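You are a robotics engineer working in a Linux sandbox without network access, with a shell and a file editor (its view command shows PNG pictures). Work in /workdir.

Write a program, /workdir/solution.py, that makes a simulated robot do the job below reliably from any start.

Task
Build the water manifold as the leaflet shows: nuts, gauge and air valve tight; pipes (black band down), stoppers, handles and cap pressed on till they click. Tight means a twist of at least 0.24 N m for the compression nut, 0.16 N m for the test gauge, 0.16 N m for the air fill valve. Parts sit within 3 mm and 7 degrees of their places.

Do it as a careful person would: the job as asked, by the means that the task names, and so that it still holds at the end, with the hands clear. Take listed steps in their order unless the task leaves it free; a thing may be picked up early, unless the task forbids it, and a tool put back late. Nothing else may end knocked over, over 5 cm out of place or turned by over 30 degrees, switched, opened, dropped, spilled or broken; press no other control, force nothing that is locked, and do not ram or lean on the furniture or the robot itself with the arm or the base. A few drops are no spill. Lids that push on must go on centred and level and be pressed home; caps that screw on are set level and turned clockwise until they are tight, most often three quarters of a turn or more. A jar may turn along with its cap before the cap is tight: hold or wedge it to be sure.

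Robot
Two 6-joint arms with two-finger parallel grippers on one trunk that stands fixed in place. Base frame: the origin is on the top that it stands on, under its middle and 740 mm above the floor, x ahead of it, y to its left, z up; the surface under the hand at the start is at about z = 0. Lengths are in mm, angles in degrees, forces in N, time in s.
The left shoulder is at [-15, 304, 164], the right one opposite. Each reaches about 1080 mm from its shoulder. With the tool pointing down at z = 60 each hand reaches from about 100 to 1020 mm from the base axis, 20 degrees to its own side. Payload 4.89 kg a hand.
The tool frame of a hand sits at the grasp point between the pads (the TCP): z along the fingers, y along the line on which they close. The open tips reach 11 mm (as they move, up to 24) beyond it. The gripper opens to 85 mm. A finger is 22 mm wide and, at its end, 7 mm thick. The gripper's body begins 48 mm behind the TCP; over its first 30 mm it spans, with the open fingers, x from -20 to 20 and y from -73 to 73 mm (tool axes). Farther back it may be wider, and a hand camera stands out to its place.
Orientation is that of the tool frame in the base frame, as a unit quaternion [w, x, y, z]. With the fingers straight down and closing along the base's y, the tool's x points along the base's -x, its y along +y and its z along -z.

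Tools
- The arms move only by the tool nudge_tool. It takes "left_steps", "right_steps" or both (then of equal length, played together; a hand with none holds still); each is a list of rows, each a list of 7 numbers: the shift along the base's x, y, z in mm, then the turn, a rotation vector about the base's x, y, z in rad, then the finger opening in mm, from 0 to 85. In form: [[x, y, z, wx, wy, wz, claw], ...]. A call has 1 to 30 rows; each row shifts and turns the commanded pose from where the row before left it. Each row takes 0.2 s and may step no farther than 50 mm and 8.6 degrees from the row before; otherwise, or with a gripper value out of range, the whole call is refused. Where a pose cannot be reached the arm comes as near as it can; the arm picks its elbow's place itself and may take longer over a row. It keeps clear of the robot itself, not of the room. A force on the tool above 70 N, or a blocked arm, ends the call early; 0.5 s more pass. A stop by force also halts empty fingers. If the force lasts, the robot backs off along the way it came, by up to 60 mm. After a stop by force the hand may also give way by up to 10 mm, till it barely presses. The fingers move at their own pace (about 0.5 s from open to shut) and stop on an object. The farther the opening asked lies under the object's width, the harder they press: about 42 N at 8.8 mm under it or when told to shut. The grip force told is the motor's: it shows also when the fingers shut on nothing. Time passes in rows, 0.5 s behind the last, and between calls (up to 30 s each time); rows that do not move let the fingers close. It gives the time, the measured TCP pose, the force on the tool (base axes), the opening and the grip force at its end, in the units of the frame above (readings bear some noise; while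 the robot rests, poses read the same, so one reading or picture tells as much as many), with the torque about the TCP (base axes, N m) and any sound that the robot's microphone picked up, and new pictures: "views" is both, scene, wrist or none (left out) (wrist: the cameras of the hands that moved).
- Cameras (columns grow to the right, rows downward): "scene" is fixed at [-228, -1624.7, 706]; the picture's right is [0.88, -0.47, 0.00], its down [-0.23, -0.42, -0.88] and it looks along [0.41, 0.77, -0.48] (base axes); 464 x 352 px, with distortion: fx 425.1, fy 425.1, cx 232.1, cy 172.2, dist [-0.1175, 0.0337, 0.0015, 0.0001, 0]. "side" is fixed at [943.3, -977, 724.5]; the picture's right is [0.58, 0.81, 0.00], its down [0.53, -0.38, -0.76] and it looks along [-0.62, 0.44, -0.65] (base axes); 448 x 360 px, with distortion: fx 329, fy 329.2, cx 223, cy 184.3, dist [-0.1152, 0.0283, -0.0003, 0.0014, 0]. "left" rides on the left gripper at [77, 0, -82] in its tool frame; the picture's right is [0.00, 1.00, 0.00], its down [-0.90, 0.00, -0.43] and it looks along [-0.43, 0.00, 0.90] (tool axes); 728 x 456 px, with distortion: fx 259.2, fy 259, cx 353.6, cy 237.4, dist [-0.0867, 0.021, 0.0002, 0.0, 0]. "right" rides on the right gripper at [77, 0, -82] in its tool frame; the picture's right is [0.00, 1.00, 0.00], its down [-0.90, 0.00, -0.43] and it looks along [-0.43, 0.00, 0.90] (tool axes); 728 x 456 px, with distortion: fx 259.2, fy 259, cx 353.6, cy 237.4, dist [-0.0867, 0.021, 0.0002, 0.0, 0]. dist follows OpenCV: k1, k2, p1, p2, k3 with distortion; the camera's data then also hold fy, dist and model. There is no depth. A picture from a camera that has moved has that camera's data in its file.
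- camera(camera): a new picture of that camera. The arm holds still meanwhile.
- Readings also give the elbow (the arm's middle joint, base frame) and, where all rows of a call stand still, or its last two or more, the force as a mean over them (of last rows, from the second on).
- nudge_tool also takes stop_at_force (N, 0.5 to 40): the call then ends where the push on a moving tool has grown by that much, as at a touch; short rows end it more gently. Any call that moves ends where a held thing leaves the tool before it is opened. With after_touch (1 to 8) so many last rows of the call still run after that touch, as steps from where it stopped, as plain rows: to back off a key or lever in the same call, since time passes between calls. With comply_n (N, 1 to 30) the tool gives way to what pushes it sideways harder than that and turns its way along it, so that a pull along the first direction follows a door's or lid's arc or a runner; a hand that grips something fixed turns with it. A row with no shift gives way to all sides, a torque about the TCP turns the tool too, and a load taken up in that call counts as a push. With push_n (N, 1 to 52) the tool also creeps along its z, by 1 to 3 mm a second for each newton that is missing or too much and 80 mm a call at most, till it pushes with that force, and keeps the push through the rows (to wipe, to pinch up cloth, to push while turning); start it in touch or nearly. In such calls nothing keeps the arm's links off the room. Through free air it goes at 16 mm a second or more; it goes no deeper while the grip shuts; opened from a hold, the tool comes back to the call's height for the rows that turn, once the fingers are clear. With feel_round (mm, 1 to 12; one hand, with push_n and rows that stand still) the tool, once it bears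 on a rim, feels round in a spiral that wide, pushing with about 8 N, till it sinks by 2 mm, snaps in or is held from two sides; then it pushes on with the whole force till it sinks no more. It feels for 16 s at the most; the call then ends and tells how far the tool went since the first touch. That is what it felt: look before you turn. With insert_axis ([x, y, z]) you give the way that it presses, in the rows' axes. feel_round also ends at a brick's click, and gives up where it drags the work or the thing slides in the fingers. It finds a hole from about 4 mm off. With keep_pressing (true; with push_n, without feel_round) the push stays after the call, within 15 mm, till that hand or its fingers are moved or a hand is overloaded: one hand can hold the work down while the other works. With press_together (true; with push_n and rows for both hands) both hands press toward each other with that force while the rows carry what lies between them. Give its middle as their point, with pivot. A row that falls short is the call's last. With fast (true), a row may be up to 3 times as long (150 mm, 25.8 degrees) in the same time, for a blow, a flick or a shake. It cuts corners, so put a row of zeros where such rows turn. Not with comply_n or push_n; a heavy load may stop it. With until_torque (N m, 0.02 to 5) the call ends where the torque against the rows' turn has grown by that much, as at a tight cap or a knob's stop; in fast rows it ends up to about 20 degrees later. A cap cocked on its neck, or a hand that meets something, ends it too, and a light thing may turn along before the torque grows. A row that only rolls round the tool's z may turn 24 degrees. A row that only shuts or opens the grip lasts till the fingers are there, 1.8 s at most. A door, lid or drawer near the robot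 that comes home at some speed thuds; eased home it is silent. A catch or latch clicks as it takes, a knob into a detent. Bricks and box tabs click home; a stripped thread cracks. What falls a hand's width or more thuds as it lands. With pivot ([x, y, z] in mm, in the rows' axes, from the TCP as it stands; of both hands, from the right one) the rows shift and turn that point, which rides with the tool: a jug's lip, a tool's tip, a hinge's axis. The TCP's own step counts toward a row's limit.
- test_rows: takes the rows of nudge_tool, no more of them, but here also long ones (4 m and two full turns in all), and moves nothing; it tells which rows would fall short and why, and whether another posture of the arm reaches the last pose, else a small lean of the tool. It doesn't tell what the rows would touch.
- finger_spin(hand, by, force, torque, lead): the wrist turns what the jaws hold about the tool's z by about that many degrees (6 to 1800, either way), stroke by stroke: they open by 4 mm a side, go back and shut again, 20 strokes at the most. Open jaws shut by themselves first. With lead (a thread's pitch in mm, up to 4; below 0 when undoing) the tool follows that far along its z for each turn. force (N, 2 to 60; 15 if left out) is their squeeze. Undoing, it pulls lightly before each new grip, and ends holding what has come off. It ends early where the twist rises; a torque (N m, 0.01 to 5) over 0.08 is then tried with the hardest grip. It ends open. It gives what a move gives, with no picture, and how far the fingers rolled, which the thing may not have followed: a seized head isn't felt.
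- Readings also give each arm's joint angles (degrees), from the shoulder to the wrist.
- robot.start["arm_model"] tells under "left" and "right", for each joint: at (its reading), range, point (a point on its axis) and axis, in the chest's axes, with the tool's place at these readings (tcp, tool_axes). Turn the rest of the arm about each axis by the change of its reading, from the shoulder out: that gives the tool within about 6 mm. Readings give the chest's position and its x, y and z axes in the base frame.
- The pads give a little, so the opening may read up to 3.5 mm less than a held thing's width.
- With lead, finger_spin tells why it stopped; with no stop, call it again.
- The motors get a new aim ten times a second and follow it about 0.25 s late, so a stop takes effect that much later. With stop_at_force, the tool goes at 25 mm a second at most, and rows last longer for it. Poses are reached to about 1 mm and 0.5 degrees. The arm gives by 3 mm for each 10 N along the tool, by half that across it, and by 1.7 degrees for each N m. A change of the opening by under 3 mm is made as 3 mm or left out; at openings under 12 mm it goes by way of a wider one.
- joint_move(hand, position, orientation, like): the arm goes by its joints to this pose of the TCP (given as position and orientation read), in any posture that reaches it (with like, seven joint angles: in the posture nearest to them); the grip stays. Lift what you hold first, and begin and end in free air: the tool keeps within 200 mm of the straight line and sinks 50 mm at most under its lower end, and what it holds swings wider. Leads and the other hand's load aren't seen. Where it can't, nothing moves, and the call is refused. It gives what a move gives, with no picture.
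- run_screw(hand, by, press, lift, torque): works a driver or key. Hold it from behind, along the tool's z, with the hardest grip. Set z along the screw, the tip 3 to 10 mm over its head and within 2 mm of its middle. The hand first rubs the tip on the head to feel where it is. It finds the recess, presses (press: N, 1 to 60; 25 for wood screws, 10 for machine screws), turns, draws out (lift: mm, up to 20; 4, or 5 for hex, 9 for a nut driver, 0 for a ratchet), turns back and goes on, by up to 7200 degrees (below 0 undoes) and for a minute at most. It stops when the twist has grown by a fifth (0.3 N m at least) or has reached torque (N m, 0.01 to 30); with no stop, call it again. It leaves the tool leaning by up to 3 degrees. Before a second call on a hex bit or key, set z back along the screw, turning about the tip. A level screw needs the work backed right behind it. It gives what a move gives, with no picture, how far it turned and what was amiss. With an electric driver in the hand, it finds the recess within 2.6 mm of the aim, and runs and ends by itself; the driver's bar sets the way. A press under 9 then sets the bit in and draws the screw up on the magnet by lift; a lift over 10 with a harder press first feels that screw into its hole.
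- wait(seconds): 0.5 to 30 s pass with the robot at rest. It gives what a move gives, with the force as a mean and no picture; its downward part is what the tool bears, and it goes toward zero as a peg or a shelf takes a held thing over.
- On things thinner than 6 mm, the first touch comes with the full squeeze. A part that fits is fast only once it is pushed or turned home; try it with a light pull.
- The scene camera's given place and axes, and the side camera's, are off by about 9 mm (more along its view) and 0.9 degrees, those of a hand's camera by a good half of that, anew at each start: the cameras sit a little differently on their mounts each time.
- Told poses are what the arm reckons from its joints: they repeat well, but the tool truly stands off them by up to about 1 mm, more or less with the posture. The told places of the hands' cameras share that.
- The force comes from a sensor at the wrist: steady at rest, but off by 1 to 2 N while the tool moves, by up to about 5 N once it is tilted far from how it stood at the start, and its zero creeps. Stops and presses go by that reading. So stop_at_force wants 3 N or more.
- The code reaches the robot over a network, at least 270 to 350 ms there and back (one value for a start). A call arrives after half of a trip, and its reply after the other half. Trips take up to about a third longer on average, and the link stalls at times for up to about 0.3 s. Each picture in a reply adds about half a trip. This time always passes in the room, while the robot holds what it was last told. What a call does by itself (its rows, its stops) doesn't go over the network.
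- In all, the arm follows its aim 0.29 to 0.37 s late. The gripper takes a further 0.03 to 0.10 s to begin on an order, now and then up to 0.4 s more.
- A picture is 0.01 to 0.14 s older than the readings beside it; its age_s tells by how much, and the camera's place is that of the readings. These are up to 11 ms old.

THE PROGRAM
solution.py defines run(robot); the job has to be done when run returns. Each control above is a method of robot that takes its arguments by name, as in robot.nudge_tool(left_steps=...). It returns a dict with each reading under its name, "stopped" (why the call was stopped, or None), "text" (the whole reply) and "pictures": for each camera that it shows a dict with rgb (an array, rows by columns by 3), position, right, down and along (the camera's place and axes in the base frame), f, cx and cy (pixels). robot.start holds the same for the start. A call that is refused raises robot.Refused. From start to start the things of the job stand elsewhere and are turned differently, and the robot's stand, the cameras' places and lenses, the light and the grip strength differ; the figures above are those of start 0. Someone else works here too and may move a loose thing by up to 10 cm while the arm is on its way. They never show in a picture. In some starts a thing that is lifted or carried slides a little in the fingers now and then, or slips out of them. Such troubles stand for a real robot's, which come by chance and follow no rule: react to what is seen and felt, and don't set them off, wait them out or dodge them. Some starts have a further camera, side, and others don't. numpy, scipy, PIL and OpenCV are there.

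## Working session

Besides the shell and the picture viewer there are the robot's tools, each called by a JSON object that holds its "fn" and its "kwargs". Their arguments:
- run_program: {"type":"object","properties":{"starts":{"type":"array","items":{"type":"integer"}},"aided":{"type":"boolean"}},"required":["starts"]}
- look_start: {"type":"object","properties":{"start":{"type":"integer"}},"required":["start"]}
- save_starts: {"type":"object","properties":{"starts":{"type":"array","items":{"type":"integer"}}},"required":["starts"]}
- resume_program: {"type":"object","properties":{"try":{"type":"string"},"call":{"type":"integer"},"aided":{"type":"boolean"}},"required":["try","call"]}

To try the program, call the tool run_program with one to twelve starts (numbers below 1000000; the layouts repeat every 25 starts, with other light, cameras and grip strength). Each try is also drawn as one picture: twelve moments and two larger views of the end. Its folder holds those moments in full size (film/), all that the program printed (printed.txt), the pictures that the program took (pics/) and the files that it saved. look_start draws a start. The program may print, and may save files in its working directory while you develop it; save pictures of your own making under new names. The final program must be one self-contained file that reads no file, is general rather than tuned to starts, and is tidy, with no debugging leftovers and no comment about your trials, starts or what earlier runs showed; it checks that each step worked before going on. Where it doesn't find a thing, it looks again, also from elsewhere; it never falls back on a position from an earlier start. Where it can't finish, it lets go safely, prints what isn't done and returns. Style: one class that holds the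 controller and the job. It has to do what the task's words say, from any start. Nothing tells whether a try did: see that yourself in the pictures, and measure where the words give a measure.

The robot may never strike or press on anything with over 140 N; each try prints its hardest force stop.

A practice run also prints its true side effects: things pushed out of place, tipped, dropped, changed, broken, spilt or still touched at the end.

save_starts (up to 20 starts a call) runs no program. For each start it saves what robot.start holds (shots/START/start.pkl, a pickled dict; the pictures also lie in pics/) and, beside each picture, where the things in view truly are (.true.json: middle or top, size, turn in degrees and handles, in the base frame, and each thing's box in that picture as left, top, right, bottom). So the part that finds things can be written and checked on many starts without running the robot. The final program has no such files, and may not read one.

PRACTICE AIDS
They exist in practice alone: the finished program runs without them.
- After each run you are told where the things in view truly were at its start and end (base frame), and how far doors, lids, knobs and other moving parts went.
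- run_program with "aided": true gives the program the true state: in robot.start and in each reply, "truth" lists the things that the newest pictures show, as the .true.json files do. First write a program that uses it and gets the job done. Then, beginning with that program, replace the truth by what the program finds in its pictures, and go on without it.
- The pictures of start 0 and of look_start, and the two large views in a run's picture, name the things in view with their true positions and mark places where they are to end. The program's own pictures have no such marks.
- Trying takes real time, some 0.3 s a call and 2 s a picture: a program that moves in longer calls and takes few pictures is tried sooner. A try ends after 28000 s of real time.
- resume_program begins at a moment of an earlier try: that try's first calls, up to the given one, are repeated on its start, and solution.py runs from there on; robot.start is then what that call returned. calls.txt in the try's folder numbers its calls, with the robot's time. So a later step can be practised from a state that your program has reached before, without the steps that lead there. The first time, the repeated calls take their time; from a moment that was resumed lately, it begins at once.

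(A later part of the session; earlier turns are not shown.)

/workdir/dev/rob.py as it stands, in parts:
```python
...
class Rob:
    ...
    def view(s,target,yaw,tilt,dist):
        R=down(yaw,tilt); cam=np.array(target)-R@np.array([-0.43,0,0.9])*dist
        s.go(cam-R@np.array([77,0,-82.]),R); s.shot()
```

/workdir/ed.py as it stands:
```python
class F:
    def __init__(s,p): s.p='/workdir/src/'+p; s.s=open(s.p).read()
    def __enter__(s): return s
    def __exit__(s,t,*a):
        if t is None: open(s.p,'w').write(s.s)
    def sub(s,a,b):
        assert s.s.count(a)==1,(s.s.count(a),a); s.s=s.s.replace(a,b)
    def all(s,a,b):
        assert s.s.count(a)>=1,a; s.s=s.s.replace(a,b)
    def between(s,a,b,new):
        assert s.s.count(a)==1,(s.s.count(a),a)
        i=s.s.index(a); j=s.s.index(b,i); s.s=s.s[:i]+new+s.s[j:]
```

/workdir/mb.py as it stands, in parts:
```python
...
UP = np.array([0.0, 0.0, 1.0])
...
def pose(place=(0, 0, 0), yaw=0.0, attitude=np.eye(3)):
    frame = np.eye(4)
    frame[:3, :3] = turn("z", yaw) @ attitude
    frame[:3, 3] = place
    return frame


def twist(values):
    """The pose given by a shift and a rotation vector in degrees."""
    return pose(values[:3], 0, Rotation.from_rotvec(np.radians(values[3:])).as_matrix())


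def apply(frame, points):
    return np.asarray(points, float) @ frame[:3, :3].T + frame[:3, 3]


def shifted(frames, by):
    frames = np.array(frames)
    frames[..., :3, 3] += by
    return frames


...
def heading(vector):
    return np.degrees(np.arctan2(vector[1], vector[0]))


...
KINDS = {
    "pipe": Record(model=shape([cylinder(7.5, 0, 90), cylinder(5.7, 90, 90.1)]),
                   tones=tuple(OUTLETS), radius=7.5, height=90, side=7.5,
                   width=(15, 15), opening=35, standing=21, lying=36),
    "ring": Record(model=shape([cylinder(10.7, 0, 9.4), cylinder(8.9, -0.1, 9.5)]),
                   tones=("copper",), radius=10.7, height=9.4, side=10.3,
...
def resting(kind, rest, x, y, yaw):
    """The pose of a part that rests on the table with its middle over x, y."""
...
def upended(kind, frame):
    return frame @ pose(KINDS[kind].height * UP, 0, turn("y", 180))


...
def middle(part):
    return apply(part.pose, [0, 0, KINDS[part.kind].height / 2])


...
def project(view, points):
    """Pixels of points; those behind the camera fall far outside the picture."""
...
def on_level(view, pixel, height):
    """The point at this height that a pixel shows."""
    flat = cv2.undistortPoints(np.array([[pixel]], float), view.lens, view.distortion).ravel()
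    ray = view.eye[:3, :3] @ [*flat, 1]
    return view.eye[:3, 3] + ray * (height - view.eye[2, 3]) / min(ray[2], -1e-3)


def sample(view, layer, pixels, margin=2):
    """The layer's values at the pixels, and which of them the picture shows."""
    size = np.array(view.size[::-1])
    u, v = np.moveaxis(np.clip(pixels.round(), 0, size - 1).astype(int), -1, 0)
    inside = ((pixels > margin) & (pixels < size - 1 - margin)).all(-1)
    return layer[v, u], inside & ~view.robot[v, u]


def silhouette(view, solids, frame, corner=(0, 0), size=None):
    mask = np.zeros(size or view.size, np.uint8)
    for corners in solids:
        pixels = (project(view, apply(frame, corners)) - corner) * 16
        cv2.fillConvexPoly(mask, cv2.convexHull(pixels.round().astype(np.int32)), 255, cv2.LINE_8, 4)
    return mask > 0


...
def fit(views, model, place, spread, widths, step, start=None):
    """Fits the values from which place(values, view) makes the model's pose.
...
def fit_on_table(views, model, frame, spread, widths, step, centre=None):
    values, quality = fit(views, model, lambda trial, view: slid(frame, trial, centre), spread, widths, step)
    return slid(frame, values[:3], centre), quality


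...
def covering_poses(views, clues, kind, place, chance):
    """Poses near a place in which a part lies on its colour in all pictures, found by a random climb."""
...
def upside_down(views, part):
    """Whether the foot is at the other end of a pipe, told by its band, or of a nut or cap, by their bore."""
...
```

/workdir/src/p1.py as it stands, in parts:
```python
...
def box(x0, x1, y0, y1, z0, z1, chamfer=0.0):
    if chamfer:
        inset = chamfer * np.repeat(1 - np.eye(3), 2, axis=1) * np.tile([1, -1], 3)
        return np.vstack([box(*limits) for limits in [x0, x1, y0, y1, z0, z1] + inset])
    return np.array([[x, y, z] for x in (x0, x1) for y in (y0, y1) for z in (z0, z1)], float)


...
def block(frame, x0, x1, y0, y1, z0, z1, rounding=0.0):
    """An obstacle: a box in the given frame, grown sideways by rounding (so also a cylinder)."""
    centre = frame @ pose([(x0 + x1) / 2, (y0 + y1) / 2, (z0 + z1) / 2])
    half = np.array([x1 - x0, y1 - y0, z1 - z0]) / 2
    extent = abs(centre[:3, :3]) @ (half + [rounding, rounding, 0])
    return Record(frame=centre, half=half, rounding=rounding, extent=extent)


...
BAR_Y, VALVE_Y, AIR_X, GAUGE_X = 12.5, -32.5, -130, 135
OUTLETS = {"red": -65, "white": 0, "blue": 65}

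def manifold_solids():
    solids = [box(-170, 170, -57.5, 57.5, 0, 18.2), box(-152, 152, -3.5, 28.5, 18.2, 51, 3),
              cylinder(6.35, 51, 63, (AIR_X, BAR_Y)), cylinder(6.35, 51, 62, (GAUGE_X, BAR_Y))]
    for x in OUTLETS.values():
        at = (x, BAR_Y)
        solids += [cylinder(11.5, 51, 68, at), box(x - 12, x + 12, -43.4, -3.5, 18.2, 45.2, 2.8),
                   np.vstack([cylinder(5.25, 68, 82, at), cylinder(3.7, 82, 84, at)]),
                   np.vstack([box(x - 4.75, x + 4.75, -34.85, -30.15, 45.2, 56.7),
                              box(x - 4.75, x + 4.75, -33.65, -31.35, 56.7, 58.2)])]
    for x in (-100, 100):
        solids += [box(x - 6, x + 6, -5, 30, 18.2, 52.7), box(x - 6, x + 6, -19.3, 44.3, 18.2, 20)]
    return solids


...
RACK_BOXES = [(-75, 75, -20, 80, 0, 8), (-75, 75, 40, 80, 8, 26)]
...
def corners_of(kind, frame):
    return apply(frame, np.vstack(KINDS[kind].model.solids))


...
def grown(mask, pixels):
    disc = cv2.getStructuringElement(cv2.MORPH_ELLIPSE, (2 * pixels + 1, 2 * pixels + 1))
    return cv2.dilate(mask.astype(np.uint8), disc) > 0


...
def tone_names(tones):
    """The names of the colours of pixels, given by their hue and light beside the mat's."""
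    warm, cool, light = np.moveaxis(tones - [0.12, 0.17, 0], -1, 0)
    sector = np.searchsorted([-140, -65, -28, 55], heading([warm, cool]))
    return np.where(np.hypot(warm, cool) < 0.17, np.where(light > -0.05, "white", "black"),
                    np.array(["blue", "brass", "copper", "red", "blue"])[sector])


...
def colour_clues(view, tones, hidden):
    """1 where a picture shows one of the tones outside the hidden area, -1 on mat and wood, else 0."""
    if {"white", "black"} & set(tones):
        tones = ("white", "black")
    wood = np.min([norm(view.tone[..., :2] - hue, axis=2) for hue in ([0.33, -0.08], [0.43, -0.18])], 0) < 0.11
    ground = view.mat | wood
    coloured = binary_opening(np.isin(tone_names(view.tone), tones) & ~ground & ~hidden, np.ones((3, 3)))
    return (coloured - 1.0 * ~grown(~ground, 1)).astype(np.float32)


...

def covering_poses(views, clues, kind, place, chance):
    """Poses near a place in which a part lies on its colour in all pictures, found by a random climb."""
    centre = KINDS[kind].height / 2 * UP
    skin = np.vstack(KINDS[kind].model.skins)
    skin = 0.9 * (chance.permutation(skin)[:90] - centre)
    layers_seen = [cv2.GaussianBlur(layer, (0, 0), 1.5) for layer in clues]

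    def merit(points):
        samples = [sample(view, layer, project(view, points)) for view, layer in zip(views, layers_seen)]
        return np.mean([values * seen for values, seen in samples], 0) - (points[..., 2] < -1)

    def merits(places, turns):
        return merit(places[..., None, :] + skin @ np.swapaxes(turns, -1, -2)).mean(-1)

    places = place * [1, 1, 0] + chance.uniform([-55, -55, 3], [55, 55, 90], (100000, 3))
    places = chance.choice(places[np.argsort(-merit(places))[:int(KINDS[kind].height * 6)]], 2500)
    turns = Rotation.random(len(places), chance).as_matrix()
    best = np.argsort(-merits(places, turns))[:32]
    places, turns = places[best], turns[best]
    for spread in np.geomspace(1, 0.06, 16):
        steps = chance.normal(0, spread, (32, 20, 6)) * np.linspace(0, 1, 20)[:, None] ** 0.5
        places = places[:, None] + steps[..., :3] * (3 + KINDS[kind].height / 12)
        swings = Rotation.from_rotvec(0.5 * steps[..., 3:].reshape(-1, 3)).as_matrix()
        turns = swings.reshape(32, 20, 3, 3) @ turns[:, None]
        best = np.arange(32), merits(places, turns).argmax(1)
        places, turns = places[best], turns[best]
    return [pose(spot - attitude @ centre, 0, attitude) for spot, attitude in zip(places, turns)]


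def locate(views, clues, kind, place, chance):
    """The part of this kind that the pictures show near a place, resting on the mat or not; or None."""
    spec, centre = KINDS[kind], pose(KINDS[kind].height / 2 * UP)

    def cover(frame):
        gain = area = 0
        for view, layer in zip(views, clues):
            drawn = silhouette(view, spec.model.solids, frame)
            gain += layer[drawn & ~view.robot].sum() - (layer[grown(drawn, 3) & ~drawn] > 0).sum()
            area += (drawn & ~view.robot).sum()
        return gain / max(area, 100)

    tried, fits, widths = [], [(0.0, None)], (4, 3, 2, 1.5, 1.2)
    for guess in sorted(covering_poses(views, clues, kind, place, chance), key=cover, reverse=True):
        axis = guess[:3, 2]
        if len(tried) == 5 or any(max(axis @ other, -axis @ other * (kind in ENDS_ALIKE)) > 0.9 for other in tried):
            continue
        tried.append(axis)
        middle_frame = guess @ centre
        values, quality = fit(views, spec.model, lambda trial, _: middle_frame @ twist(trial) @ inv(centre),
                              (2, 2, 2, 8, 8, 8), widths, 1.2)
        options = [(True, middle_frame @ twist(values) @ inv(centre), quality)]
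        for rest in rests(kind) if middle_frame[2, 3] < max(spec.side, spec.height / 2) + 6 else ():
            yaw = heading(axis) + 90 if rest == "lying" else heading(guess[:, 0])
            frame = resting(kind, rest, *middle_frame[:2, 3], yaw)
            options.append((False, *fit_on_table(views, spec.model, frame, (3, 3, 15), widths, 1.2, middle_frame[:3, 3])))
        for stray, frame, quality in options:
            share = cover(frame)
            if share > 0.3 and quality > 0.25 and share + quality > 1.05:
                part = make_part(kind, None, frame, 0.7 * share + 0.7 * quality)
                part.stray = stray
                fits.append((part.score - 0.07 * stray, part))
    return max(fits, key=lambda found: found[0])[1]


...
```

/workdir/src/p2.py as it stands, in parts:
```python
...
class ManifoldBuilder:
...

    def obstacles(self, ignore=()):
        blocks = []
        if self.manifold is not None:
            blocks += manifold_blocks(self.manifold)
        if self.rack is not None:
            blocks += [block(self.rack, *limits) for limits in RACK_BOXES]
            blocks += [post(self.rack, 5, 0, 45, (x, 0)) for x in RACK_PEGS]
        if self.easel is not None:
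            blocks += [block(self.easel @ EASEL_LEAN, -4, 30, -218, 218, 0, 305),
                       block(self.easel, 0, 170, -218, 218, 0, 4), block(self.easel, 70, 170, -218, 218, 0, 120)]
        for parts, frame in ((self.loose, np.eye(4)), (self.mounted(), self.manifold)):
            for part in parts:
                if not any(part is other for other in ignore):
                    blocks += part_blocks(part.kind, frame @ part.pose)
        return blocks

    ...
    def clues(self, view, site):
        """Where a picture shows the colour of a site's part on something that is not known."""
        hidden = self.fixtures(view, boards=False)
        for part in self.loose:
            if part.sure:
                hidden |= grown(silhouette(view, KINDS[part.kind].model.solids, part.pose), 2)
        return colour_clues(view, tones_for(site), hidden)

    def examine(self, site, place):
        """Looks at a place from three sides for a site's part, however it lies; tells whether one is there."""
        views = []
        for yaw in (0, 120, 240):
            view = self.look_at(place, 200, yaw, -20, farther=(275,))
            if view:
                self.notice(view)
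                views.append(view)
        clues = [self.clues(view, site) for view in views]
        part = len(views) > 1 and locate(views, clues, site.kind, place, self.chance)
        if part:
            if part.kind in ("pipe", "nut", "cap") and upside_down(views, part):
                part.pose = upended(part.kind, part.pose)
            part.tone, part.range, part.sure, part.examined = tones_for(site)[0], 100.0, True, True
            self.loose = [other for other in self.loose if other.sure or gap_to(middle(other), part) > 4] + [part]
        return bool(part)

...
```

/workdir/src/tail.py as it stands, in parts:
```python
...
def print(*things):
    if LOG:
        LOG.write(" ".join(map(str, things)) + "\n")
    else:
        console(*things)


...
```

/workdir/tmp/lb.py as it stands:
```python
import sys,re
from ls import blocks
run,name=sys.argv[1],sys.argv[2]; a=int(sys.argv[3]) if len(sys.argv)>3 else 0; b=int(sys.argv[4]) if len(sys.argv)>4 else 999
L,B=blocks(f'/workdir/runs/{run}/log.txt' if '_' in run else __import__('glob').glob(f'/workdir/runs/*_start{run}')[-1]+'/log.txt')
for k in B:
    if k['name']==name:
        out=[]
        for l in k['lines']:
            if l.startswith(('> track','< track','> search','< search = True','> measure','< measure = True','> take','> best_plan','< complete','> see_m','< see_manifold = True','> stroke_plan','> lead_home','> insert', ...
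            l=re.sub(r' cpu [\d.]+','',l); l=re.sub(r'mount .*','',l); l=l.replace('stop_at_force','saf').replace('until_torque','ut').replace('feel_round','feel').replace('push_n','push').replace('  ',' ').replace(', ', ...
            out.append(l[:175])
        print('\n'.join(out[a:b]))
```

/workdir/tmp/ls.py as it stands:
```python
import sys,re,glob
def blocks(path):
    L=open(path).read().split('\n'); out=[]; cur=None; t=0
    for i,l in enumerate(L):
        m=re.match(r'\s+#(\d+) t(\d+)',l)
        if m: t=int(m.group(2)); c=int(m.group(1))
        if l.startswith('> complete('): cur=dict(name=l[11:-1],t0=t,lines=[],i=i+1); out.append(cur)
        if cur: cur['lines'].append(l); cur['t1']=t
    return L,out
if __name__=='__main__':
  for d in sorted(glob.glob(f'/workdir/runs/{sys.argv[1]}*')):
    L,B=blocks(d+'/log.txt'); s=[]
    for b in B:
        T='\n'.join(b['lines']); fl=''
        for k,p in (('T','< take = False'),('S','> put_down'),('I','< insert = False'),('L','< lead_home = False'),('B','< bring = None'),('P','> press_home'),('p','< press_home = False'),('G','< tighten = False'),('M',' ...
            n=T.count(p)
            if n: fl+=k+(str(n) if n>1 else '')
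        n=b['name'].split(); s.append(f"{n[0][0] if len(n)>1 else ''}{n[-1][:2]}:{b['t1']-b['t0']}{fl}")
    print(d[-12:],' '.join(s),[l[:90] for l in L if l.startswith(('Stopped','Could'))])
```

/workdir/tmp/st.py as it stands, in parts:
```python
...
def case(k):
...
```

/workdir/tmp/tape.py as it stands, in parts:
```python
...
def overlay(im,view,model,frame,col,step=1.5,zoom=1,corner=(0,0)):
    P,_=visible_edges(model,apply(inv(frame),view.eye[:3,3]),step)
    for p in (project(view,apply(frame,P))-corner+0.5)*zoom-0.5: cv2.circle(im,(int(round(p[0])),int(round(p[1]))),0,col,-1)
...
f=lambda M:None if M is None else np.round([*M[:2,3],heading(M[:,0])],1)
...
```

```bash
cd /workdir/tmp; export OMP_NUM_THREADS=1; python3 - <<'EOF'
from st import *
b,site,c,views,rows=case(3); spec=KINDS['stopper']; centre=pose(spec.height/2*UP)
for v in rows:
    best=[]
    for yaw in range(0,360,15):
        fr=shifted(resting('stopper','lying',*c[:2],yaw),8*UP)
        cl=b.clues(v,site); ys,xs=np.nonzero(cl>0); u=project(v,c); k=(abs(xs-u[0])<18)&(abs(ys-u[1])<18); s=on_level(v,[xs[k].mean(),ys[k].mean()],18)
        fr=shifted(resting('stopper','lying',*s[:2],yaw),8*UP)
        g,q=fit_on_table([v],spec.model,fr,(3,3,10),(3,2,1.5,1.2),1,apply(fr,[0,0,13.5])); d=silhouette(v,spec.model.solids,g)
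        best.append((round(q+cl[d].mean(),2),round(q,2),(g@centre)[:3,3].round(1),g[:3,2].round(2)))
    print(v.call,round(norm(v.eye[:3,3]-c)),max(best,key=lambda x:x[0]))
EOF
python3 lb.py 235 "white stopper" 2>/dev/null | sed -n 1,60p | cut -c1-170
```

```text
336 324 (np.float32(1.22), np.float32(0.76), array([439.5, 183.1,  18.1]), array([-0.6,  0.8,  0. ]))
334 331 (np.float32(1.14), np.float32(0.7), array([439.5, 183.4,  18.1]), array([-0.59,  0.81,  0.  ]))
340 363 (np.float32(1.02), np.float32(0.83), array([439.5, 182.8,  18.1]), array([-0.64,  0.77,  0.  ]))
358 399 (np.float32(1.05), np.float32(0.8), array([439.8, 182.7,  18.1]), array([-0.62,  0.79,  0.  ]))
376 426 (np.float32(0.89), np.float32(0.58), array([437.8, 187.9,  18.1]), array([ 0.99, -0.11,  0.  ]))
342 449 (np.float32(0.87), np.float32(0.56), array([441.7, 183.2,  18.1]), array([-0.37,  0.93,  0.  ]))
347 466 (np.float32(0.83), np.float32(0.74), array([439.8, 182.2,  18.1]), array([-0.57,  0.82,  0.  ]))
< best_plan = plan right direct=True cost=8.3 w=(20 21.5) black stopper lying [239.8 272. ] dir -45 r290 s1.18 tool [248.8 263.1 28.2] y-225 t-35
  #269 t521 r 11r g34 [272.6 238.5 76.9] y-225 t-35 33.6 F [-2.3 -0.2 0.3] Tz -0.1
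  #270 picture
 measured black stopper lying [239. 271.9] dir -44 r187 s1.23
  #271 t523 r 1r g34 [268.5 242.9 69.7] y-224 t-35 33.6 F [-1.9 0.2 0.3] Tz -0.05
  #272 t526 r 10r g34 saf=8 [247.7 262.9 28.1] y-224 t-35 33.6 F [-2.1 -0.3 0.5] Tz -0.07
  #273 t527 r 1r g0 [247.9 262.8 28.1] y-224 t-35 20.8 F [-2.2 -0.1 0.8] Tz -0.08
  #274 t529 r 2r g0 [247.6 263.0 53.4] y-224 t-35 20.8 F [-2.3 0.3 -0.2] Tz -0.07
DROP black stopper in row 2 of 17
  #275 t531 r 4r g34 [263.0 194.6 111.7] y-206 t-14 33.2 F [-1.6 0.7 0.4] Tz -0.06
  #276 t533 r 1r g0 [263.0 194.6 111.7] y-206 t-14 0.0 F [-1.7 1.0 0.4] Tz -0.07
< bring = None
< insert = False
  #277 t536 r 9r g85 [236.9 179.8 254.8] y-150 t-0 85.2 F [-0.1 1.0 0.0] Tz 0.0
  #278 picture
< best_plan = plan right direct=True cost=8.9 w=(20 21.5) black stopper lying [274.3 221. ] dir 64 r139 s1.10 tool [279.9 232.3 28.2] y64 t35
  #279 t543 r 20r g34 [295.5 263.2 78.3] y63 t35 34.4 F [1.1 -0.7 -0.5] Tz -0.07
  #280 picture
 measured black stopper lying [274.9 221. ] dir 63 r187 s1.23
  #281 t544 r 1r g34 [293.3 258.2 70.1] y64 t35 34.4 F [1.5 -0.4 0.0] Tz -0.06
  #282 t547 r 10r g34 saf=8 [280.1 232.7 28.4] y64 t35 34.4 F [1.3 -0.4 0.1] Tz -0.06
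  #283 t549 r 1r g0 [280.0 232.7 28.6] y64 t35 20.8 F [1.2 -0.5 0.2] Tz -0.05
  #284 t550 r 2r g0 [279.8 232.4 53.5] y64 t35 20.8 F [1.5 -0.6 -0.8] Tz -0.1
  #285 t555 r 18r g0 [279.5 -80.2 229.7] y-17 t-55 20.8 F [2.4 -0.1 1.7] Tz -0.03
  #286 picture
 manifold [284.9 -85.1 0.0 y-91.8] 
  #287 t556 r 1r g0 [279.7 -79.7 190.2] y-17 t-55 20.8 F [2.5 0.1 2.1] Tz -0.05
< bring = [279.7 -80.1 184.2 y163.2]
  #288 t558 r 12r g0 saf=4 [280.0 -80.0 182.7] y-17 t-55 20.8 F [2.6 0.0 1.2] Tz -0.08 STOP stopped in row 7 (right hand): the force on the tool changed by as much as was
  #289 t577 r 1r g0 push=8 feel=3 [279.6 -81.5 171.9] y-17 t-55 20.8 F [4.0 3.2 9.5] Tz 0.03
  #290 t579 r 7r g0 saf=36 [279.9 -80.6 170.2] y-18 t-57 20.8 F [4.0 0.2 39.6] Tz -0.02 HEARD snap
  #291 t580 r 1r g0 [279.9 -80.8 170.2] y-18 t-57 20.8 F [4.3 1.7 10.4] Tz -0.03
< lead_home = True
  #292 t582 r 3r g28 [278.7 -81.9 226.6] y-17 t-54 28.4 F [2.4 -0.1 1.1] Tz -0.06
< insert = True
```

```bash
cd /workdir; python3 - <<'EOF'
from ed import F
with F('p1.py') as f:
    f.sub('''    return (coloured - 1.0 * ~grown(~ground, 1)).astype(np.float32)
''','''    coloured |= grown(coloured, 1) & wood
    return (coloured - 1.0 * ~grown(coloured | ~ground, 1)).astype(np.float32)
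''')
EOF
./mk.sh full; cd tmp; export OMP_NUM_THREADS=1; (timeout 560 python3 fp.py > fp.out 2>&1; cp a.png fp.png) & python3 st.py | sed 's/np.float64//; s/array//g'; wait; cat fp.out
```

```text
built full
0 229 blue pipe [ 262. -609.   27.] [142, 282, 343] hits 111111111 false 010000000 (([ 260.8, -609.9,   27.3]), ([-0.19, -0.98, -0.03]), (1.09), 'stray', np.False_) 0.6s
1 231 white handle [215. -20.   7.] [188, 309, 315] hits 111111100111 false 100000001110 (([215.5, -20.1,   7. ]), ([1.  , 0.08, 0.  ]), (0.92), 'lying', False) 0.7s
2 235 white nut [ 390. -331.   16.] [331, 347, 406] hits 1111111 false 0141230 (([ 389.8, -330.1,   15.7]), ([0.19, 0.98, 0.  ]), (1.0), 'lying', np.False_) 0.8s
3 235 white stopper [440. 182.  19.] [324, 363, 399] hits 1111111 false 0010000 None 0.5s
4 235 red handle [355.  -9.  21.] [292, 331, 343] hits 111110111 false 000000000 (([354.8,  -8.6,  19. ]), ([ 0.33, -0.89, -0.31]), (1.02), 'stray', False) 0.3s
5 236 red pipe [370.  -8.  29.] [282, 311, 331] hits 111111111111111 false 000000000000000 (([370.7,  -8.3,  26.9]), ([-1.  ,  0.08, -0.02]), (1.16), 'stray', np.True_) 0.5s
6 238 white stopper [451.  34.  13.] [261, 333, 334] hits 1111001 false 1010102 (([450.1,  34.2,  12. ]), ([0.48, 0.06, 0.88]), (0.85), 'stray', False) 0.6s
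7 239 white pipe [360. -14.  65.] [221, 246, 285] hits 111111110000 false 000000001000 (([360.7, -13. ,  64.5]), ([-0.03, -0.01,  1.  ]), (0.78), 'stray', np.False_) 0.5s
8 239 blue pipe [450. 121.   7.] [336, 373, 386] hits 11111 false 00000 (([450.7, 120.7,   7.5]), ([-0.46, -0.89,  0.  ]), (1.21), 'lying', np.True_) 0.5s
9 240 white pipe [151. -95.   7.] [290, 336, 355] hits 111111111 false 010010000 (([150.4, -94.6,   7.5]), ([ 0.98, -0.19,  0.  ]), (1.22), 'lying', np.True_) 0.5s
10 240 white stopper [ 243. -173.   34.] [312, 329, 379] hits 111110 false 334130 (([ 243.2, -172.9,   32.7]), ([-0.01, -0.03, -1.  ]), (0.92), 'stray', False) 0.5s
11 229 red pipe [ 195. -444.    7.] [327, 340, 346] hits 111111111 false 000000000 (([ 194.6, -444. ,    7.5]), ([ 0.76, -0.65,  0.  ]), (1.19), 'lying', np.False_) 0.5s
12 236 valve [349. 119.  15.] [322, 339, 360] hits 1111111111 false 4111031133 (([364. , 110. ,  11.7]), ([0.63, 0.78, 0.  ]), (1.0), 'lying', False) 0.8s
235 white stopper - | 235 white pipe - | 235 white handle - | 235 white ring - - | 235 white nut - - | 235 cap - | 235 gauge - | 235 blue handle  | 235 red pipe  | 
240 white stopper - - - - - | 240 white pipe - - - - | 240 white handle - - - - | 240 white ring - - - - - - | 240 white nut - - - - | 240 cap  | 240 gauge - - - | 240 blue handle - | 240 red pipe  | 
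229 white stopper  | 229 white pipe  | 229 white handle  | 229 white ring - - - | 229 white nut - - - - | 229 cap  | 229 gauge  | 229 blue handle  | 229 red pipe  | 
231 white stopper - - - - - | 231 white pipe - - - - | 231 white handle - - - - - | 231 white ring - - - - - | 231 white nut - - - - | 231 cap  | 231 gauge - - | 231 blue handle  | 231 red pipe  | 
239 white stopper - - | 239 white pipe - - | 239 white handle - - | 239 white ring - - - - - | 239 white nut - - | 239 cap  | 239 gauge - - | 239 blue handle  | 239 red pipe  | 
238 white stopper  | 238 white pipe  | 238 white handle  | 238 white ring - - | 238 white nut - - | 238 cap  | 238 gauge  | 238 blue handle  | 238 red pipe  | 
236 white stopper  | 236 white pipe  | 236 white handle  | 236 white ring - | 236 white nut - | 236 cap  | 236 gauge  | 236 blue handle  | 236 red pipe  | 
```

View /workdir/tmp/c.png

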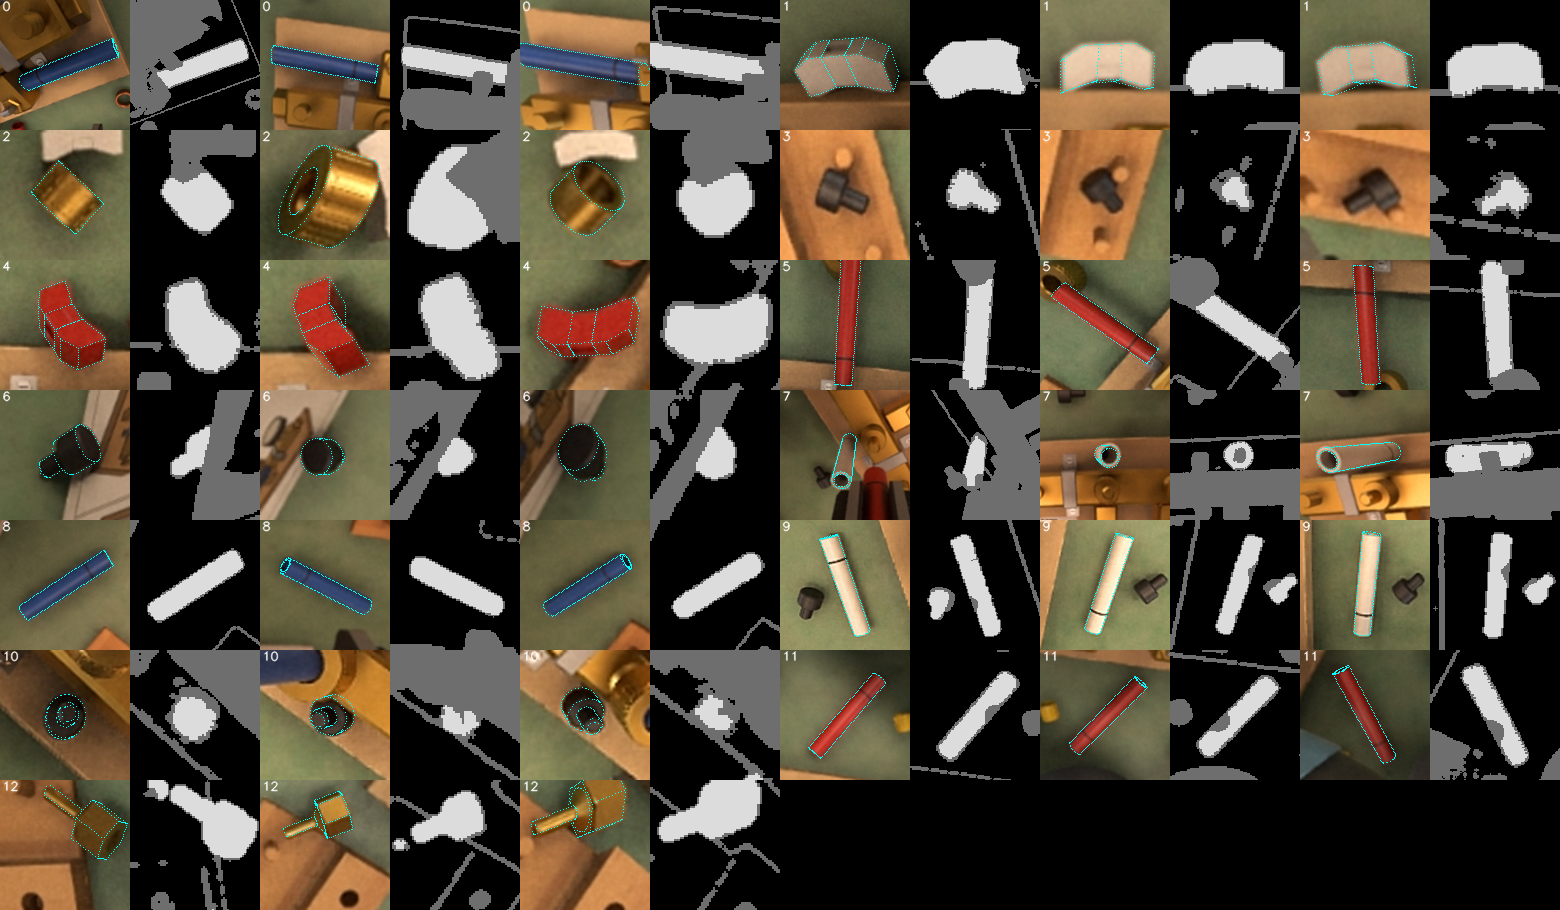

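```bash
cd /workdir/tmp; export OMP_NUM_THREADS=1; python3 - <<'EOF'
from st import *
ims=[]
for k in (3,10):
  b,site,c,views,rows=case(k)
  for v in views:
    h=45; x0,y0=np.clip(project(v,c).astype(int)-h,0,[728-2*h,456-2*h]); w=np.s_[y0:y0+2*h,x0:x0+2*h]
    L=v.tone[...,2][w]; lv=np.digitize(L,[-0.9,-0.7,-0.5,-0.3]); pal=np.array([[255,255,255],[0,255,255],[0,128,255],[128,0,0],[0,0,0]],np.uint8)
    ims.append(np.vstack([cv2.resize(v.bgr[w],(250,250),interpolation=0),cv2.resize(pal[lv],(250,250),interpolation=0)]))
cv2.imwrite('b.png',np.hstack(ims))
EOF
```

```text
(no output)
```

View /workdir/tmp/b.png

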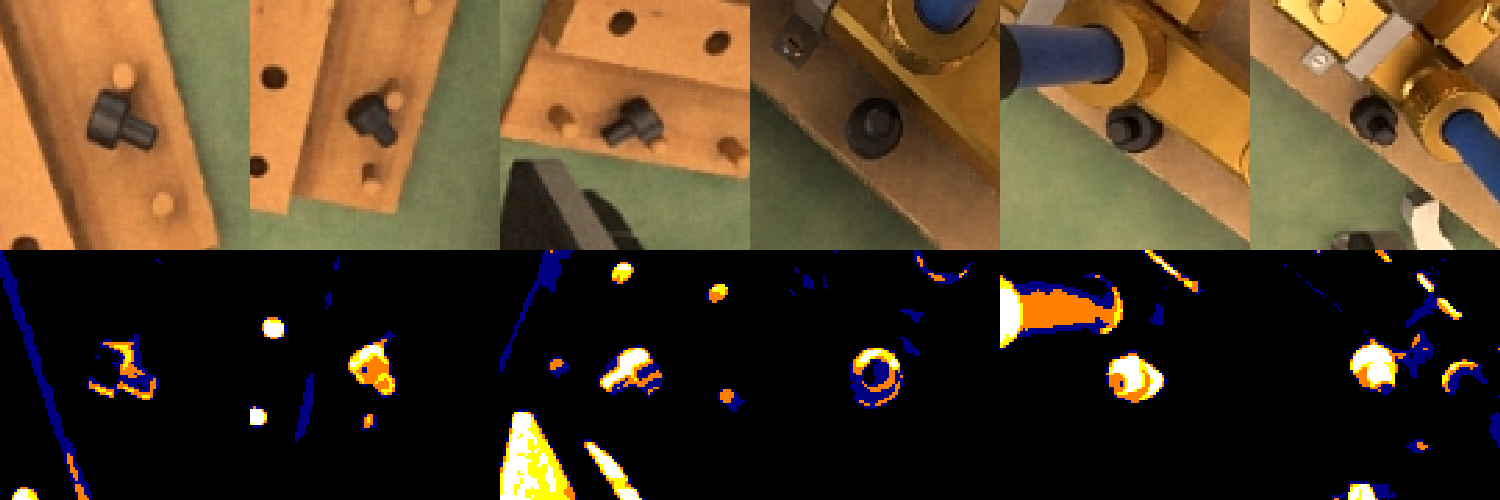

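```bash
cd /workdir; python3 - <<'EOF'
from ed import F
with F('p1.py') as f:
    f.between('''    if {"white", "black"} & set(tones):''','''def coloured_patches''','''    dark = ("black" in tones) & (view.tone[..., 2] < -0.5)
    if {"white", "black"} & set(tones):
        tones = ("white", "black")
    wood = np.min([norm(view.tone[..., :2] - hue, axis=2) for hue in ([0.33, -0.08], [0.43, -0.18])], 0) < 0.11
    ground = (view.mat | wood) & ~dark
    coloured = binary_opening((np.isin(tone_names(view.tone), tones) | dark) & ~ground & ~hidden, np.ones((3, 3)))
    return (coloured - 1.0 * ~grown(~ground, 1)).astype(np.float32)


''')
EOF
sed -n '/^def colour_clues/,/^def coloured_patches/p' src/p1.py; ./mk.sh full; cd tmp; export OMP_NUM_THREADS=1; (timeout 560 python3 fp.py > fp.out 2>&1; cp a.png fp.png) & python3 st.py | sed 's/np.float64//; s/array//g'; wait; cat fp.out
```

```text
def colour_clues(view, tones, hidden):
    """1 where a picture shows one of the tones outside the hidden area, -1 on mat and wood, else 0."""
    dark = ("black" in tones) & (view.tone[..., 2] < -0.5)
    if {"white", "black"} & set(tones):
        tones = ("white", "black")
    wood = np.min([norm(view.tone[..., :2] - hue, axis=2) for hue in ([0.33, -0.08], [0.43, -0.18])], 0) < 0.11
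    ground = (view.mat | wood) & ~dark
    coloured = binary_opening((np.isin(tone_names(view.tone), tones) | dark) & ~ground & ~hidden, np.ones((3, 3)))
    return (coloured - 1.0 * ~grown(~ground, 1)).astype(np.float32)


def coloured_patches(view, clues, kind):
built full
0 229 blue pipe [ 262. -609.   27.] [142, 282, 343] hits 111111111 false 010000000 (([ 260.8, -609.9,   27.3]), ([-0.19, -0.98, -0.03]), (1.09), 'stray', np.False_) 0.5s
1 231 white handle [215. -20.   7.] [188, 309, 315] hits 111111100111 false 100000001110 (([215.5, -20.1,   7. ]), ([1.  , 0.08, 0.  ]), (0.93), 'lying', False) 0.6s
2 235 white nut [ 390. -331.   16.] [331, 347, 406] hits 1111111 false 0141000 (([ 389.8, -330.1,   15.7]), ([0.19, 0.98, 0.  ]), (0.99), 'lying', np.False_) 0.7s
3 235 white stopper [440. 182.  19.] [324, 363, 399] hits 1111111 false 0021212 None 0.6s
4 235 red handle [355.  -9.  21.] [292, 331, 343] hits 111110111 false 000000000 (([354.8,  -8.6,  19. ]), ([ 0.33, -0.89, -0.3 ]), (1.04), 'stray', False) 0.3s
5 236 red pipe [370.  -8.  29.] [282, 311, 331] hits 111111111111111 false 000000000000000 (([370.7,  -8.3,  26.9]), ([-1.  ,  0.08, -0.03]), (1.17), 'stray', np.True_) 0.5s
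6 238 white stopper [451.  34.  13.] [261, 333, 334] hits 1111001 false 4222315 (([450.1,  34.2,  11.9]), ([0.48, 0.06, 0.88]), (0.86), 'stray', False) 0.6s
7 239 white pipe [360. -14.  65.] [221, 246, 285] hits 111111110000 false 000000001000 (([359.5, -14.9,  66.9]), ([ 0.01,  0.02, -1.  ]), (0.78), 'stray', np.True_) 0.4s
8 239 blue pipe [450. 121.   7.] [336, 373, 386] hits 11111 false 00000 (([450.7, 120.7,   7.5]), ([-0.46, -0.89,  0.  ]), (1.21), 'lying', np.True_) 0.5s
9 240 white pipe [151. -95.   7.] [290, 336, 355] hits 111111111 false 010010000 (([150.4, -94.6,   7.5]), ([ 0.98, -0.19,  0.  ]), (1.22), 'lying', np.True_) 0.5s
10 240 white stopper [ 243. -173.   34.] [312, 329, 379] hits 111110 false 338241 (([ 242.4, -173.1,   20.1]), ([ 0.08, -0.01,  1.  ]), (1.01), 'stray', False) 0.5s
11 229 red pipe [ 195. -444.    7.] [327, 340, 346] hits 111111111 false 000000000 (([ 194.6, -444. ,    7.5]), ([-0.76,  0.65,  0.  ]), (1.23), 'lying', np.True_) 0.5s
12 236 valve [349. 119.  15.] [322, 339, 360] hits 1111111111 false 3111001132 (([363.6, 110.5,  11.7]), ([0.59, 0.8 , 0.  ]), (1.01), 'lying', False) 0.8s
235 white stopper - - - - | 235 white pipe - | 235 white handle - | 235 white ring - - | 235 white nut - | 235 cap - | 235 gauge - | 235 blue handle  | 235 red pipe  | 
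240 white stopper - - - - - - - - - - - | 240 white pipe - - - - | 240 white handle - - - - | 240 white ring - - - - | 240 white nut - - - | 240 cap  | 240 gauge - - - - - | 240 blue handle - | 240 red pipe  | 
229 white stopper - - - - - | 229 white pipe  | 229 white handle  | 229 white ring - - - | 229 white nut - - | 229 cap  | 229 gauge - | 229 blue handle  | 229 red pipe  | 
231 white stopper - - - - - - - - - | 231 white pipe - - - - | 231 white handle - - - - - | 231 white ring - - - - - | 231 white nut - - | 231 cap  | 231 gauge - - - - | 231 blue handle  | 231 red pipe  | 
239 white stopper - - - - | 239 white pipe - - | 239 white handle - - | 239 white ring - - - | 239 white nut - | 239 cap  | 239 gauge - - - | 239 blue handle  | 239 red pipe  | 
238 white stopper - - - - - - - - - | 238 white pipe  | 238 white handle  | 238 white ring - - - | 238 white nut - - | 238 cap  | 238 gauge - - | 238 blue handle  | 238 red pipe  | 
236 white stopper - - - | 236 white pipe  | 236 white handle  | 236 white ring - | 236 white nut - | 236 cap  | 236 gauge - | 236 blue handle  | 236 red pipe  | 
```

```bash
cd /workdir/tmp; export OMP_NUM_THREADS=1; python3 - <<'EOF'
from st import *
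b,site,c,views,rows=case(3)
clues=[b.clues(v,site) for v in views]; spec=KINDS['stopper']; centre=pose(spec.height/2*UP)
def cover(frame):
    gain = area = 0
    for view, layer in zip(views, clues):
        drawn = silhouette(view, spec.model.solids, frame)
        gain += layer[drawn & ~view.robot].sum() - (layer[grown(drawn, 3) & ~drawn] > 0).sum()
        area += (drawn & ~view.robot).sum()
    return gain / max(area, 100)
G=sorted(covering_poses(views,clues,'stopper',c+[8,-8,0],b.chance),key=cover,reverse=True)
T=shifted(resting('stopper','lying',439.5,183,heading([-0.6,0.8])+90),8*UP)
skin=0.9*(np.vstack(spec.model.skins)-centre[:3,3])
def merit(fr): return np.mean([sample(v,cv2.GaussianBlur(l,(0,0),1.5),project(v,apply(fr@centre,skin)))[0] for v,l in zip(views,clues)])
ims=[]
for g in [T]+G[:32:5]:
    m=g@centre
    values,q=fit(views,spec.model,lambda t,_:m@twist(t)@inv(centre),(2,2,2,8,8,8),(4,3,2,1.5,1.2),1.2)
    fr=m@twist(values)@inv(centre)
    print(m[:3,3].round(1),m[:3,2].round(2),round(merit(g),2),round(cover(g),2),'->',(fr@centre)[:3,3].round(1),fr[:3,2].round(2),round(q,2),round(cover(fr),2))
for v,l in zip(views,clues):
    h=20; x0,y0=project(v,c).astype(int)-h; im=cv2.resize(np.dstack([((l[y0:y0+2*h,x0:x0+2*h]+1)*100).astype(np.uint8)]*3),(240,240),interpolation=0); overlay(im,v,spec.model,T,(0,0,255),0.5,6,(x0,y0)); ims.append(im)
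    im=cv2.resize(v.bgr[y0:y0+2*h,x0:x0+2*h],(240,240),interpolation=0); overlay(im,v,spec.model,T,(255,255,0),0.5,6,(x0,y0)); ims.append(im)
cv2.imwrite('b.png',np.hstack(ims))
EOF
```

```text
[439.5 183.   18.1] [-0.6  0.8  0. ] 0.52 0.68 -> [439.5 183.   18.1] [-0.61  0.79  0.04] 0.79 0.7
[436.7 186.1  16.1] [ 0.18 -0.17 -0.97] 0.75 0.49 -> [435.7 186.7  18.3] [ 0.23 -0.12 -0.97] 0.46 0.52
[437.1 186.2  16.5] [-0.04 -0.23  0.97] 0.74 0.46 -> [436.2 186.9  14.1] [-0.   -0.14  0.99] 0.56 0.49
[438.5 187.   15.1] [ 0.21 -0.09 -0.97] 0.74 0.44 -> [436.7 187.7  16.4] [ 0.33  0.01 -0.94] 0.43 0.5
[437.8 185.6  15.2] [ 0.22 -0.07 -0.97] 0.75 0.42 -> [436.8 187.5  15.9] [ 0.32  0.04 -0.95] 0.45 0.47
[436.7 186.   17.1] [-0.09 -0.23  0.97] 0.74 0.4 -> [436.2 186.8  14.2] [-0.   -0.13  0.99] 0.53 0.51
[438.1 185.   16.1] [ 0.3  -0.12 -0.95] 0.73 0.4 -> [436.6 187.6  16.6] [ 0.35  0.01 -0.94] 0.42 0.49
[438.4 185.2  17.7] [-0.06 -0.36  0.93] 0.73 0.33 -> [436.9 187.   18.7] [ 0.2  -0.43  0.88] 0.46 0.41
```

View /workdir/tmp/b.png

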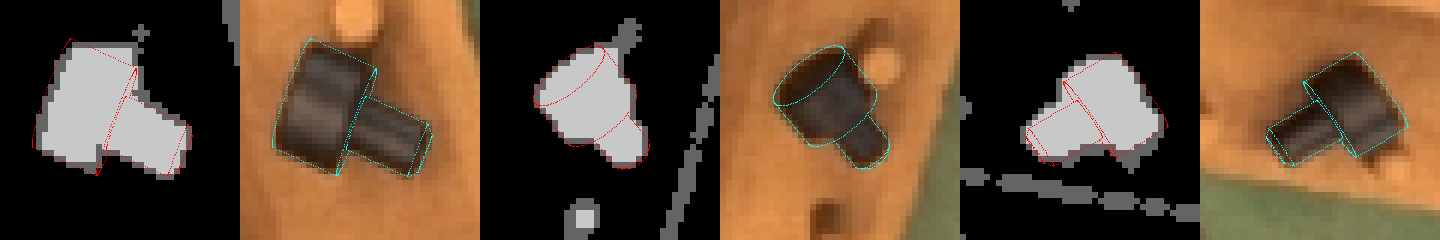

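```bash
cd /workdir; python3 - <<'EOF'
from ed import F
with F('p1.py') as f:
    f.between('''def covering_poses(''','''    places = place * [1, 1, 0]''','''def buried(points, boards):
    """Which points lie in the table or in one of the boards."""
    inside = points[..., 2] < -2
    for board in boards:
        inside |= (abs(apply(inv(board.frame), points)) < board.half - 2).all(-1)
    return inside


def covering_poses(views, clues, kind, place, boards, chance):
    """Poses near a place in which a part covers much of its colour in all pictures, found by a random climb."""
    centre = KINDS[kind].height / 2 * UP
    skin = np.vstack(KINDS[kind].model.skins)
    skin = 0.85 * (chance.permutation(skin)[:90] - centre)
    blurred = [cv2.GaussianBlur(layer, (0, 0), 1.2) for layer in clues]

    def shown(view, layer, points):
        values, seen = sample(view, layer, project(view, points))
        return values * seen

    def merits(places, turns):
        offsets = skin @ np.swapaxes(turns, -1, -2)
        points, total = places[..., None, :] + offsets, 0
        sunk = buried(points, boards)
        for view, layer in zip(views, blurred):
            sight = (place - view.eye[:3, 3]) / norm(place - view.eye[:3, 3])
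            across = offsets @ np.linalg.svd(sight[None])[2][1:].T
            across -= across.mean(-2, keepdims=True)
            area = np.sqrt(np.linalg.det(np.swapaxes(across, -1, -2) @ across))
            total += area * (shown(view, layer, points) - 2 * sunk).mean(-1)
        return total

''')
    f.sub('''    places = chance.choice(places[np.argsort(-merit(places))[:int(KINDS[kind].height * 6)]], 2500)
''','''    votes = sum(shown(view, layer, places) for view, layer in zip(views, blurred)) - 9 * buried(places, boards)
    places = chance.choice(places[np.argsort(-votes)[:int(KINDS[kind].height * 6)]], 2500)
''')
    f.sub('def locate(views, clues, kind, place, chance):','def locate(views, clues, kind, place, boards, chance):')
    f.sub('covering_poses(views, clues, kind, place, chance), key','covering_poses(views, clues, kind, place, boards, chance), key')
    f.sub('''            if share > 0.3 and quality > 0.25 and share + quality > 1.05:
''','''            sunk = buried(corners_of(kind, frame), boards).mean() > 0.1
            if min(share, quality) > 0.27 and share + quality > 1.05 and not sunk:
''')
with F('p2.py') as f:
    f.sub('''        part = len(views) > 1 and locate(views, clues, site.kind, place, self.chance)
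''','''        part = len(views) > 1 and locate(views, clues, site.kind, place, self.boards(), self.chance)
''')
    f.sub('''    def obstacles(self, ignore=()):
''','''    def boards(self):
        rack = [block(self.rack, *limits) for limits in RACK_BOXES] if self.rack is not None else []
        return [block(self.manifold, *BOARD_BOX)] + rack

    def obstacles(self, ignore=()):
''')
with F('p1.py') as f:
    f.sub('''OUTLETS = {''','''BOARD_BOX = (-170, 170, -57.5, 57.5, 0, 18.2)
OUTLETS = {''')
    f.sub('solids = [box(-170, 170, -57.5, 57.5, 0, 18.2), box','solids = [box(*BOARD_BOX), box')
EOF
./mk.sh full; cd tmp; sed -i 's/,b.chance)/,b.boards(),b.chance)/' st.py fp.py; export OMP_NUM_THREADS=1; (timeout 560 python3 fp.py > fp.out 2>&1; cp a.png fp.png) & python3 st.py | sed 's/np.float64//; s/array//g; s/hits.*false [0-9]*//'; wait; cat fp.out | grep -o "[a-z]* [a-z]* [- ]*[01]\.[0-9]*"
```

```text
built full
0 229 blue pipe [ 262. -609.   27.] [142, 282, 343]  (([ 261. , -608.5,   27. ]), ([-0.19, -0.98, -0.01]), (1.16), 'stray', np.False_) 0.7s
1 231 white handle [215. -20.   7.] [188, 309, 315]  (([215.5, -20.1,   7. ]), ([1.  , 0.08, 0.  ]), (0.93), 'lying', False) 0.7s
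2 235 white nut [ 390. -331.   16.] [331, 347, 406]  (([ 389.8, -330.1,   15.7]), ([0.19, 0.98, 0.  ]), (1.0), 'lying', np.False_) 0.9s
3 235 white stopper [440. 182.  19.] [324, 363, 399]  (([439.5, 183. ,  18.1]), ([-0.62,  0.79,  0.05]), (1.06), 'stray', False) 1.0s
4 235 red handle [355.  -9.  21.] [292, 331, 343]  (([354.8,  -8.6,  19. ]), ([ 0.33, -0.89, -0.31]), (1.04), 'stray', False) 0.4s
5 236 red pipe [370.  -8.  29.] [282, 311, 331]  (([370.7,  -8.4,  26.9]), ([-1.  ,  0.08, -0.03]), (1.18), 'stray', np.True_) 0.8s
6 238 white stopper [451.  34.  13.] [261, 333, 334]  (([450.4,  33.8,  12.5]), ([0.58, 0.1 , 0.81]), (0.81), 'stray', False) 1.0s
7 239 white pipe [360. -14.  65.] [221, 246, 285]  (([361.1, -12.5,  65.2]), ([ 0.01, -0.  , -1.  ]), (0.82), 'stray', np.True_) 0.8s
8 239 blue pipe [450. 121.   7.] [336, 373, 386]  (([450.7, 120.7,   7.5]), ([-0.46, -0.89,  0.  ]), (1.21), 'lying', np.True_) 0.8s
9 240 white pipe [151. -95.   7.] [290, 336, 355]  (([150.4, -94.6,   7.5]), ([ 0.98, -0.19,  0.  ]), (1.22), 'lying', np.True_) 0.7s
10 240 white stopper [ 243. -173.   34.] [312, 329, 379]  None 0.8s
11 229 red pipe [ 195. -444.    7.] [327, 340, 346]  (([ 194.6, -444. ,    7.5]), ([ 0.76, -0.65,  0.  ]), (1.22), 'lying', np.False_) 0.7s
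12 236 valve [349. 119.  15.] [322, 339, 360]  (([364. , 110. ,  11.7]), ([0.63, 0.78, 0.  ]), (1.03), 'lying', False) 0.9s
```

```bash
cd /workdir/tmp; export OMP_NUM_THREADS=1; cat > rep.py <<'EOF'
from st import *
# repeatability of locate over random seeds and view triples
import itertools
for k in map(int,sys.argv[1:]):
    b,site,c,views,rows=case(k); res=[]
    sets=[views]+[[rows[j] for j in b.chance.permutation(len(rows))[:3]] for _ in range(4)]
    for V in [views]*2+sets:
        clues=[b.clues(v,site) for v in V]
        p=locate(V,clues,site.kind,c+[*b.chance.uniform(-15,15,2),0],b.boards(),b.chance)
        if p and site.kind in('pipe','nut','cap') and upside_down(V,p): p.pose=upended(p.kind,p.pose)
        res.append('None' if not p else f'{norm(middle(p)-c):.0f}mm/{heading(p.pose[:,2]):.0f}/{p.pose[2,2]:.1f}/{p.score:.2f}')
    print(k,site.name,*res,flush=True)
EOF
python3 rep.py 0 1 2 3 4 5 6 > r1.out & python3 rep.py 7 8 9 10 11 12 > r2.out; wait; cat r1.out r2.out
```

```text
0 blue pipe 1mm/-101/-0.0/1.16 1mm/-101/-0.0/1.14 1mm/-101/-0.0/1.16 10mm/79/0.0/0.90 1mm/-101/-0.0/1.13 1mm/-101/-0.0/1.06 2mm/-101/0.0/1.17
1 white handle 1mm/4/0.0/0.93 1mm/4/0.0/0.93 1mm/4/0.0/0.93 None None None 1mm/5/0.0/0.99
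2 white nut 1mm/79/0.0/0.99 1mm/79/0.0/1.00 1mm/79/0.0/1.00 1mm/79/0.0/0.85 1mm/78/0.0/0.84 1mm/79/0.0/0.94 1mm/79/0.0/0.86
3 white stopper 1mm/128/0.0/1.03 1mm/128/0.0/1.04 1mm/128/0.0/1.04 1mm/128/0.1/1.02 1mm/126/-0.0/1.02 1mm/128/0.0/1.04 1mm/127/0.0/1.00
4 red handle 2mm/-70/-0.3/1.04 2mm/-70/-0.3/1.04 3mm/-68/-0.3/0.95 None 1mm/-71/-0.3/1.05 None 1mm/-70/-0.3/0.98
5 red pipe 2mm/-4/0.0/1.18 2mm/-4/0.0/1.17 2mm/-4/0.0/1.17 3mm/-4/0.0/1.02 9mm/175/-0.0/0.92 2mm/-4/0.0/1.12 2mm/-4/0.0/1.12
6 white stopper 1mm/10/0.8/0.81 1mm/9/0.8/0.81 1mm/9/0.8/0.81 0mm/11/0.8/0.77 None None None
7 white pipe 1mm/-151/1.0/0.76 1mm/-157/1.0/0.76 2mm/-140/1.0/0.82 1mm/-153/1.0/0.85 2mm/126/1.0/0.77 2mm/127/1.0/0.76 2mm/-135/1.0/0.82
8 blue pipe 1mm/62/0.0/1.21 1mm/62/0.0/1.21 1mm/62/0.0/1.21 1mm/62/-0.0/1.14 1mm/62/0.0/1.13 1mm/62/-0.0/1.24 1mm/62/-0.0/1.24
9 white pipe 1mm/169/-0.0/1.22 1mm/169/-0.0/1.22 1mm/169/-0.0/1.22 1mm/169/-0.0/1.23 1mm/169/0.0/1.14 1mm/169/0.0/1.21 1mm/169/-0.0/1.20
10 white stopper None None None 1mm/-94/-1.0/0.81 None None None
11 red pipe 1mm/-40/0.0/1.22 1mm/-40/-0.0/1.24 1mm/-40/-0.0/1.24 1mm/-41/0.0/1.21 1mm/-40/-0.0/1.21 1mm/-41/0.0/1.16 1mm/-40/0.0/1.02
12 valve 18mm/51/0.0/1.02 18mm/51/0.0/1.02 18mm/51/0.0/1.03 17mm/54/0.0/0.94 18mm/51/0.0/1.04 17mm/54/0.0/1.05 18mm/51/0.0/1.05
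```

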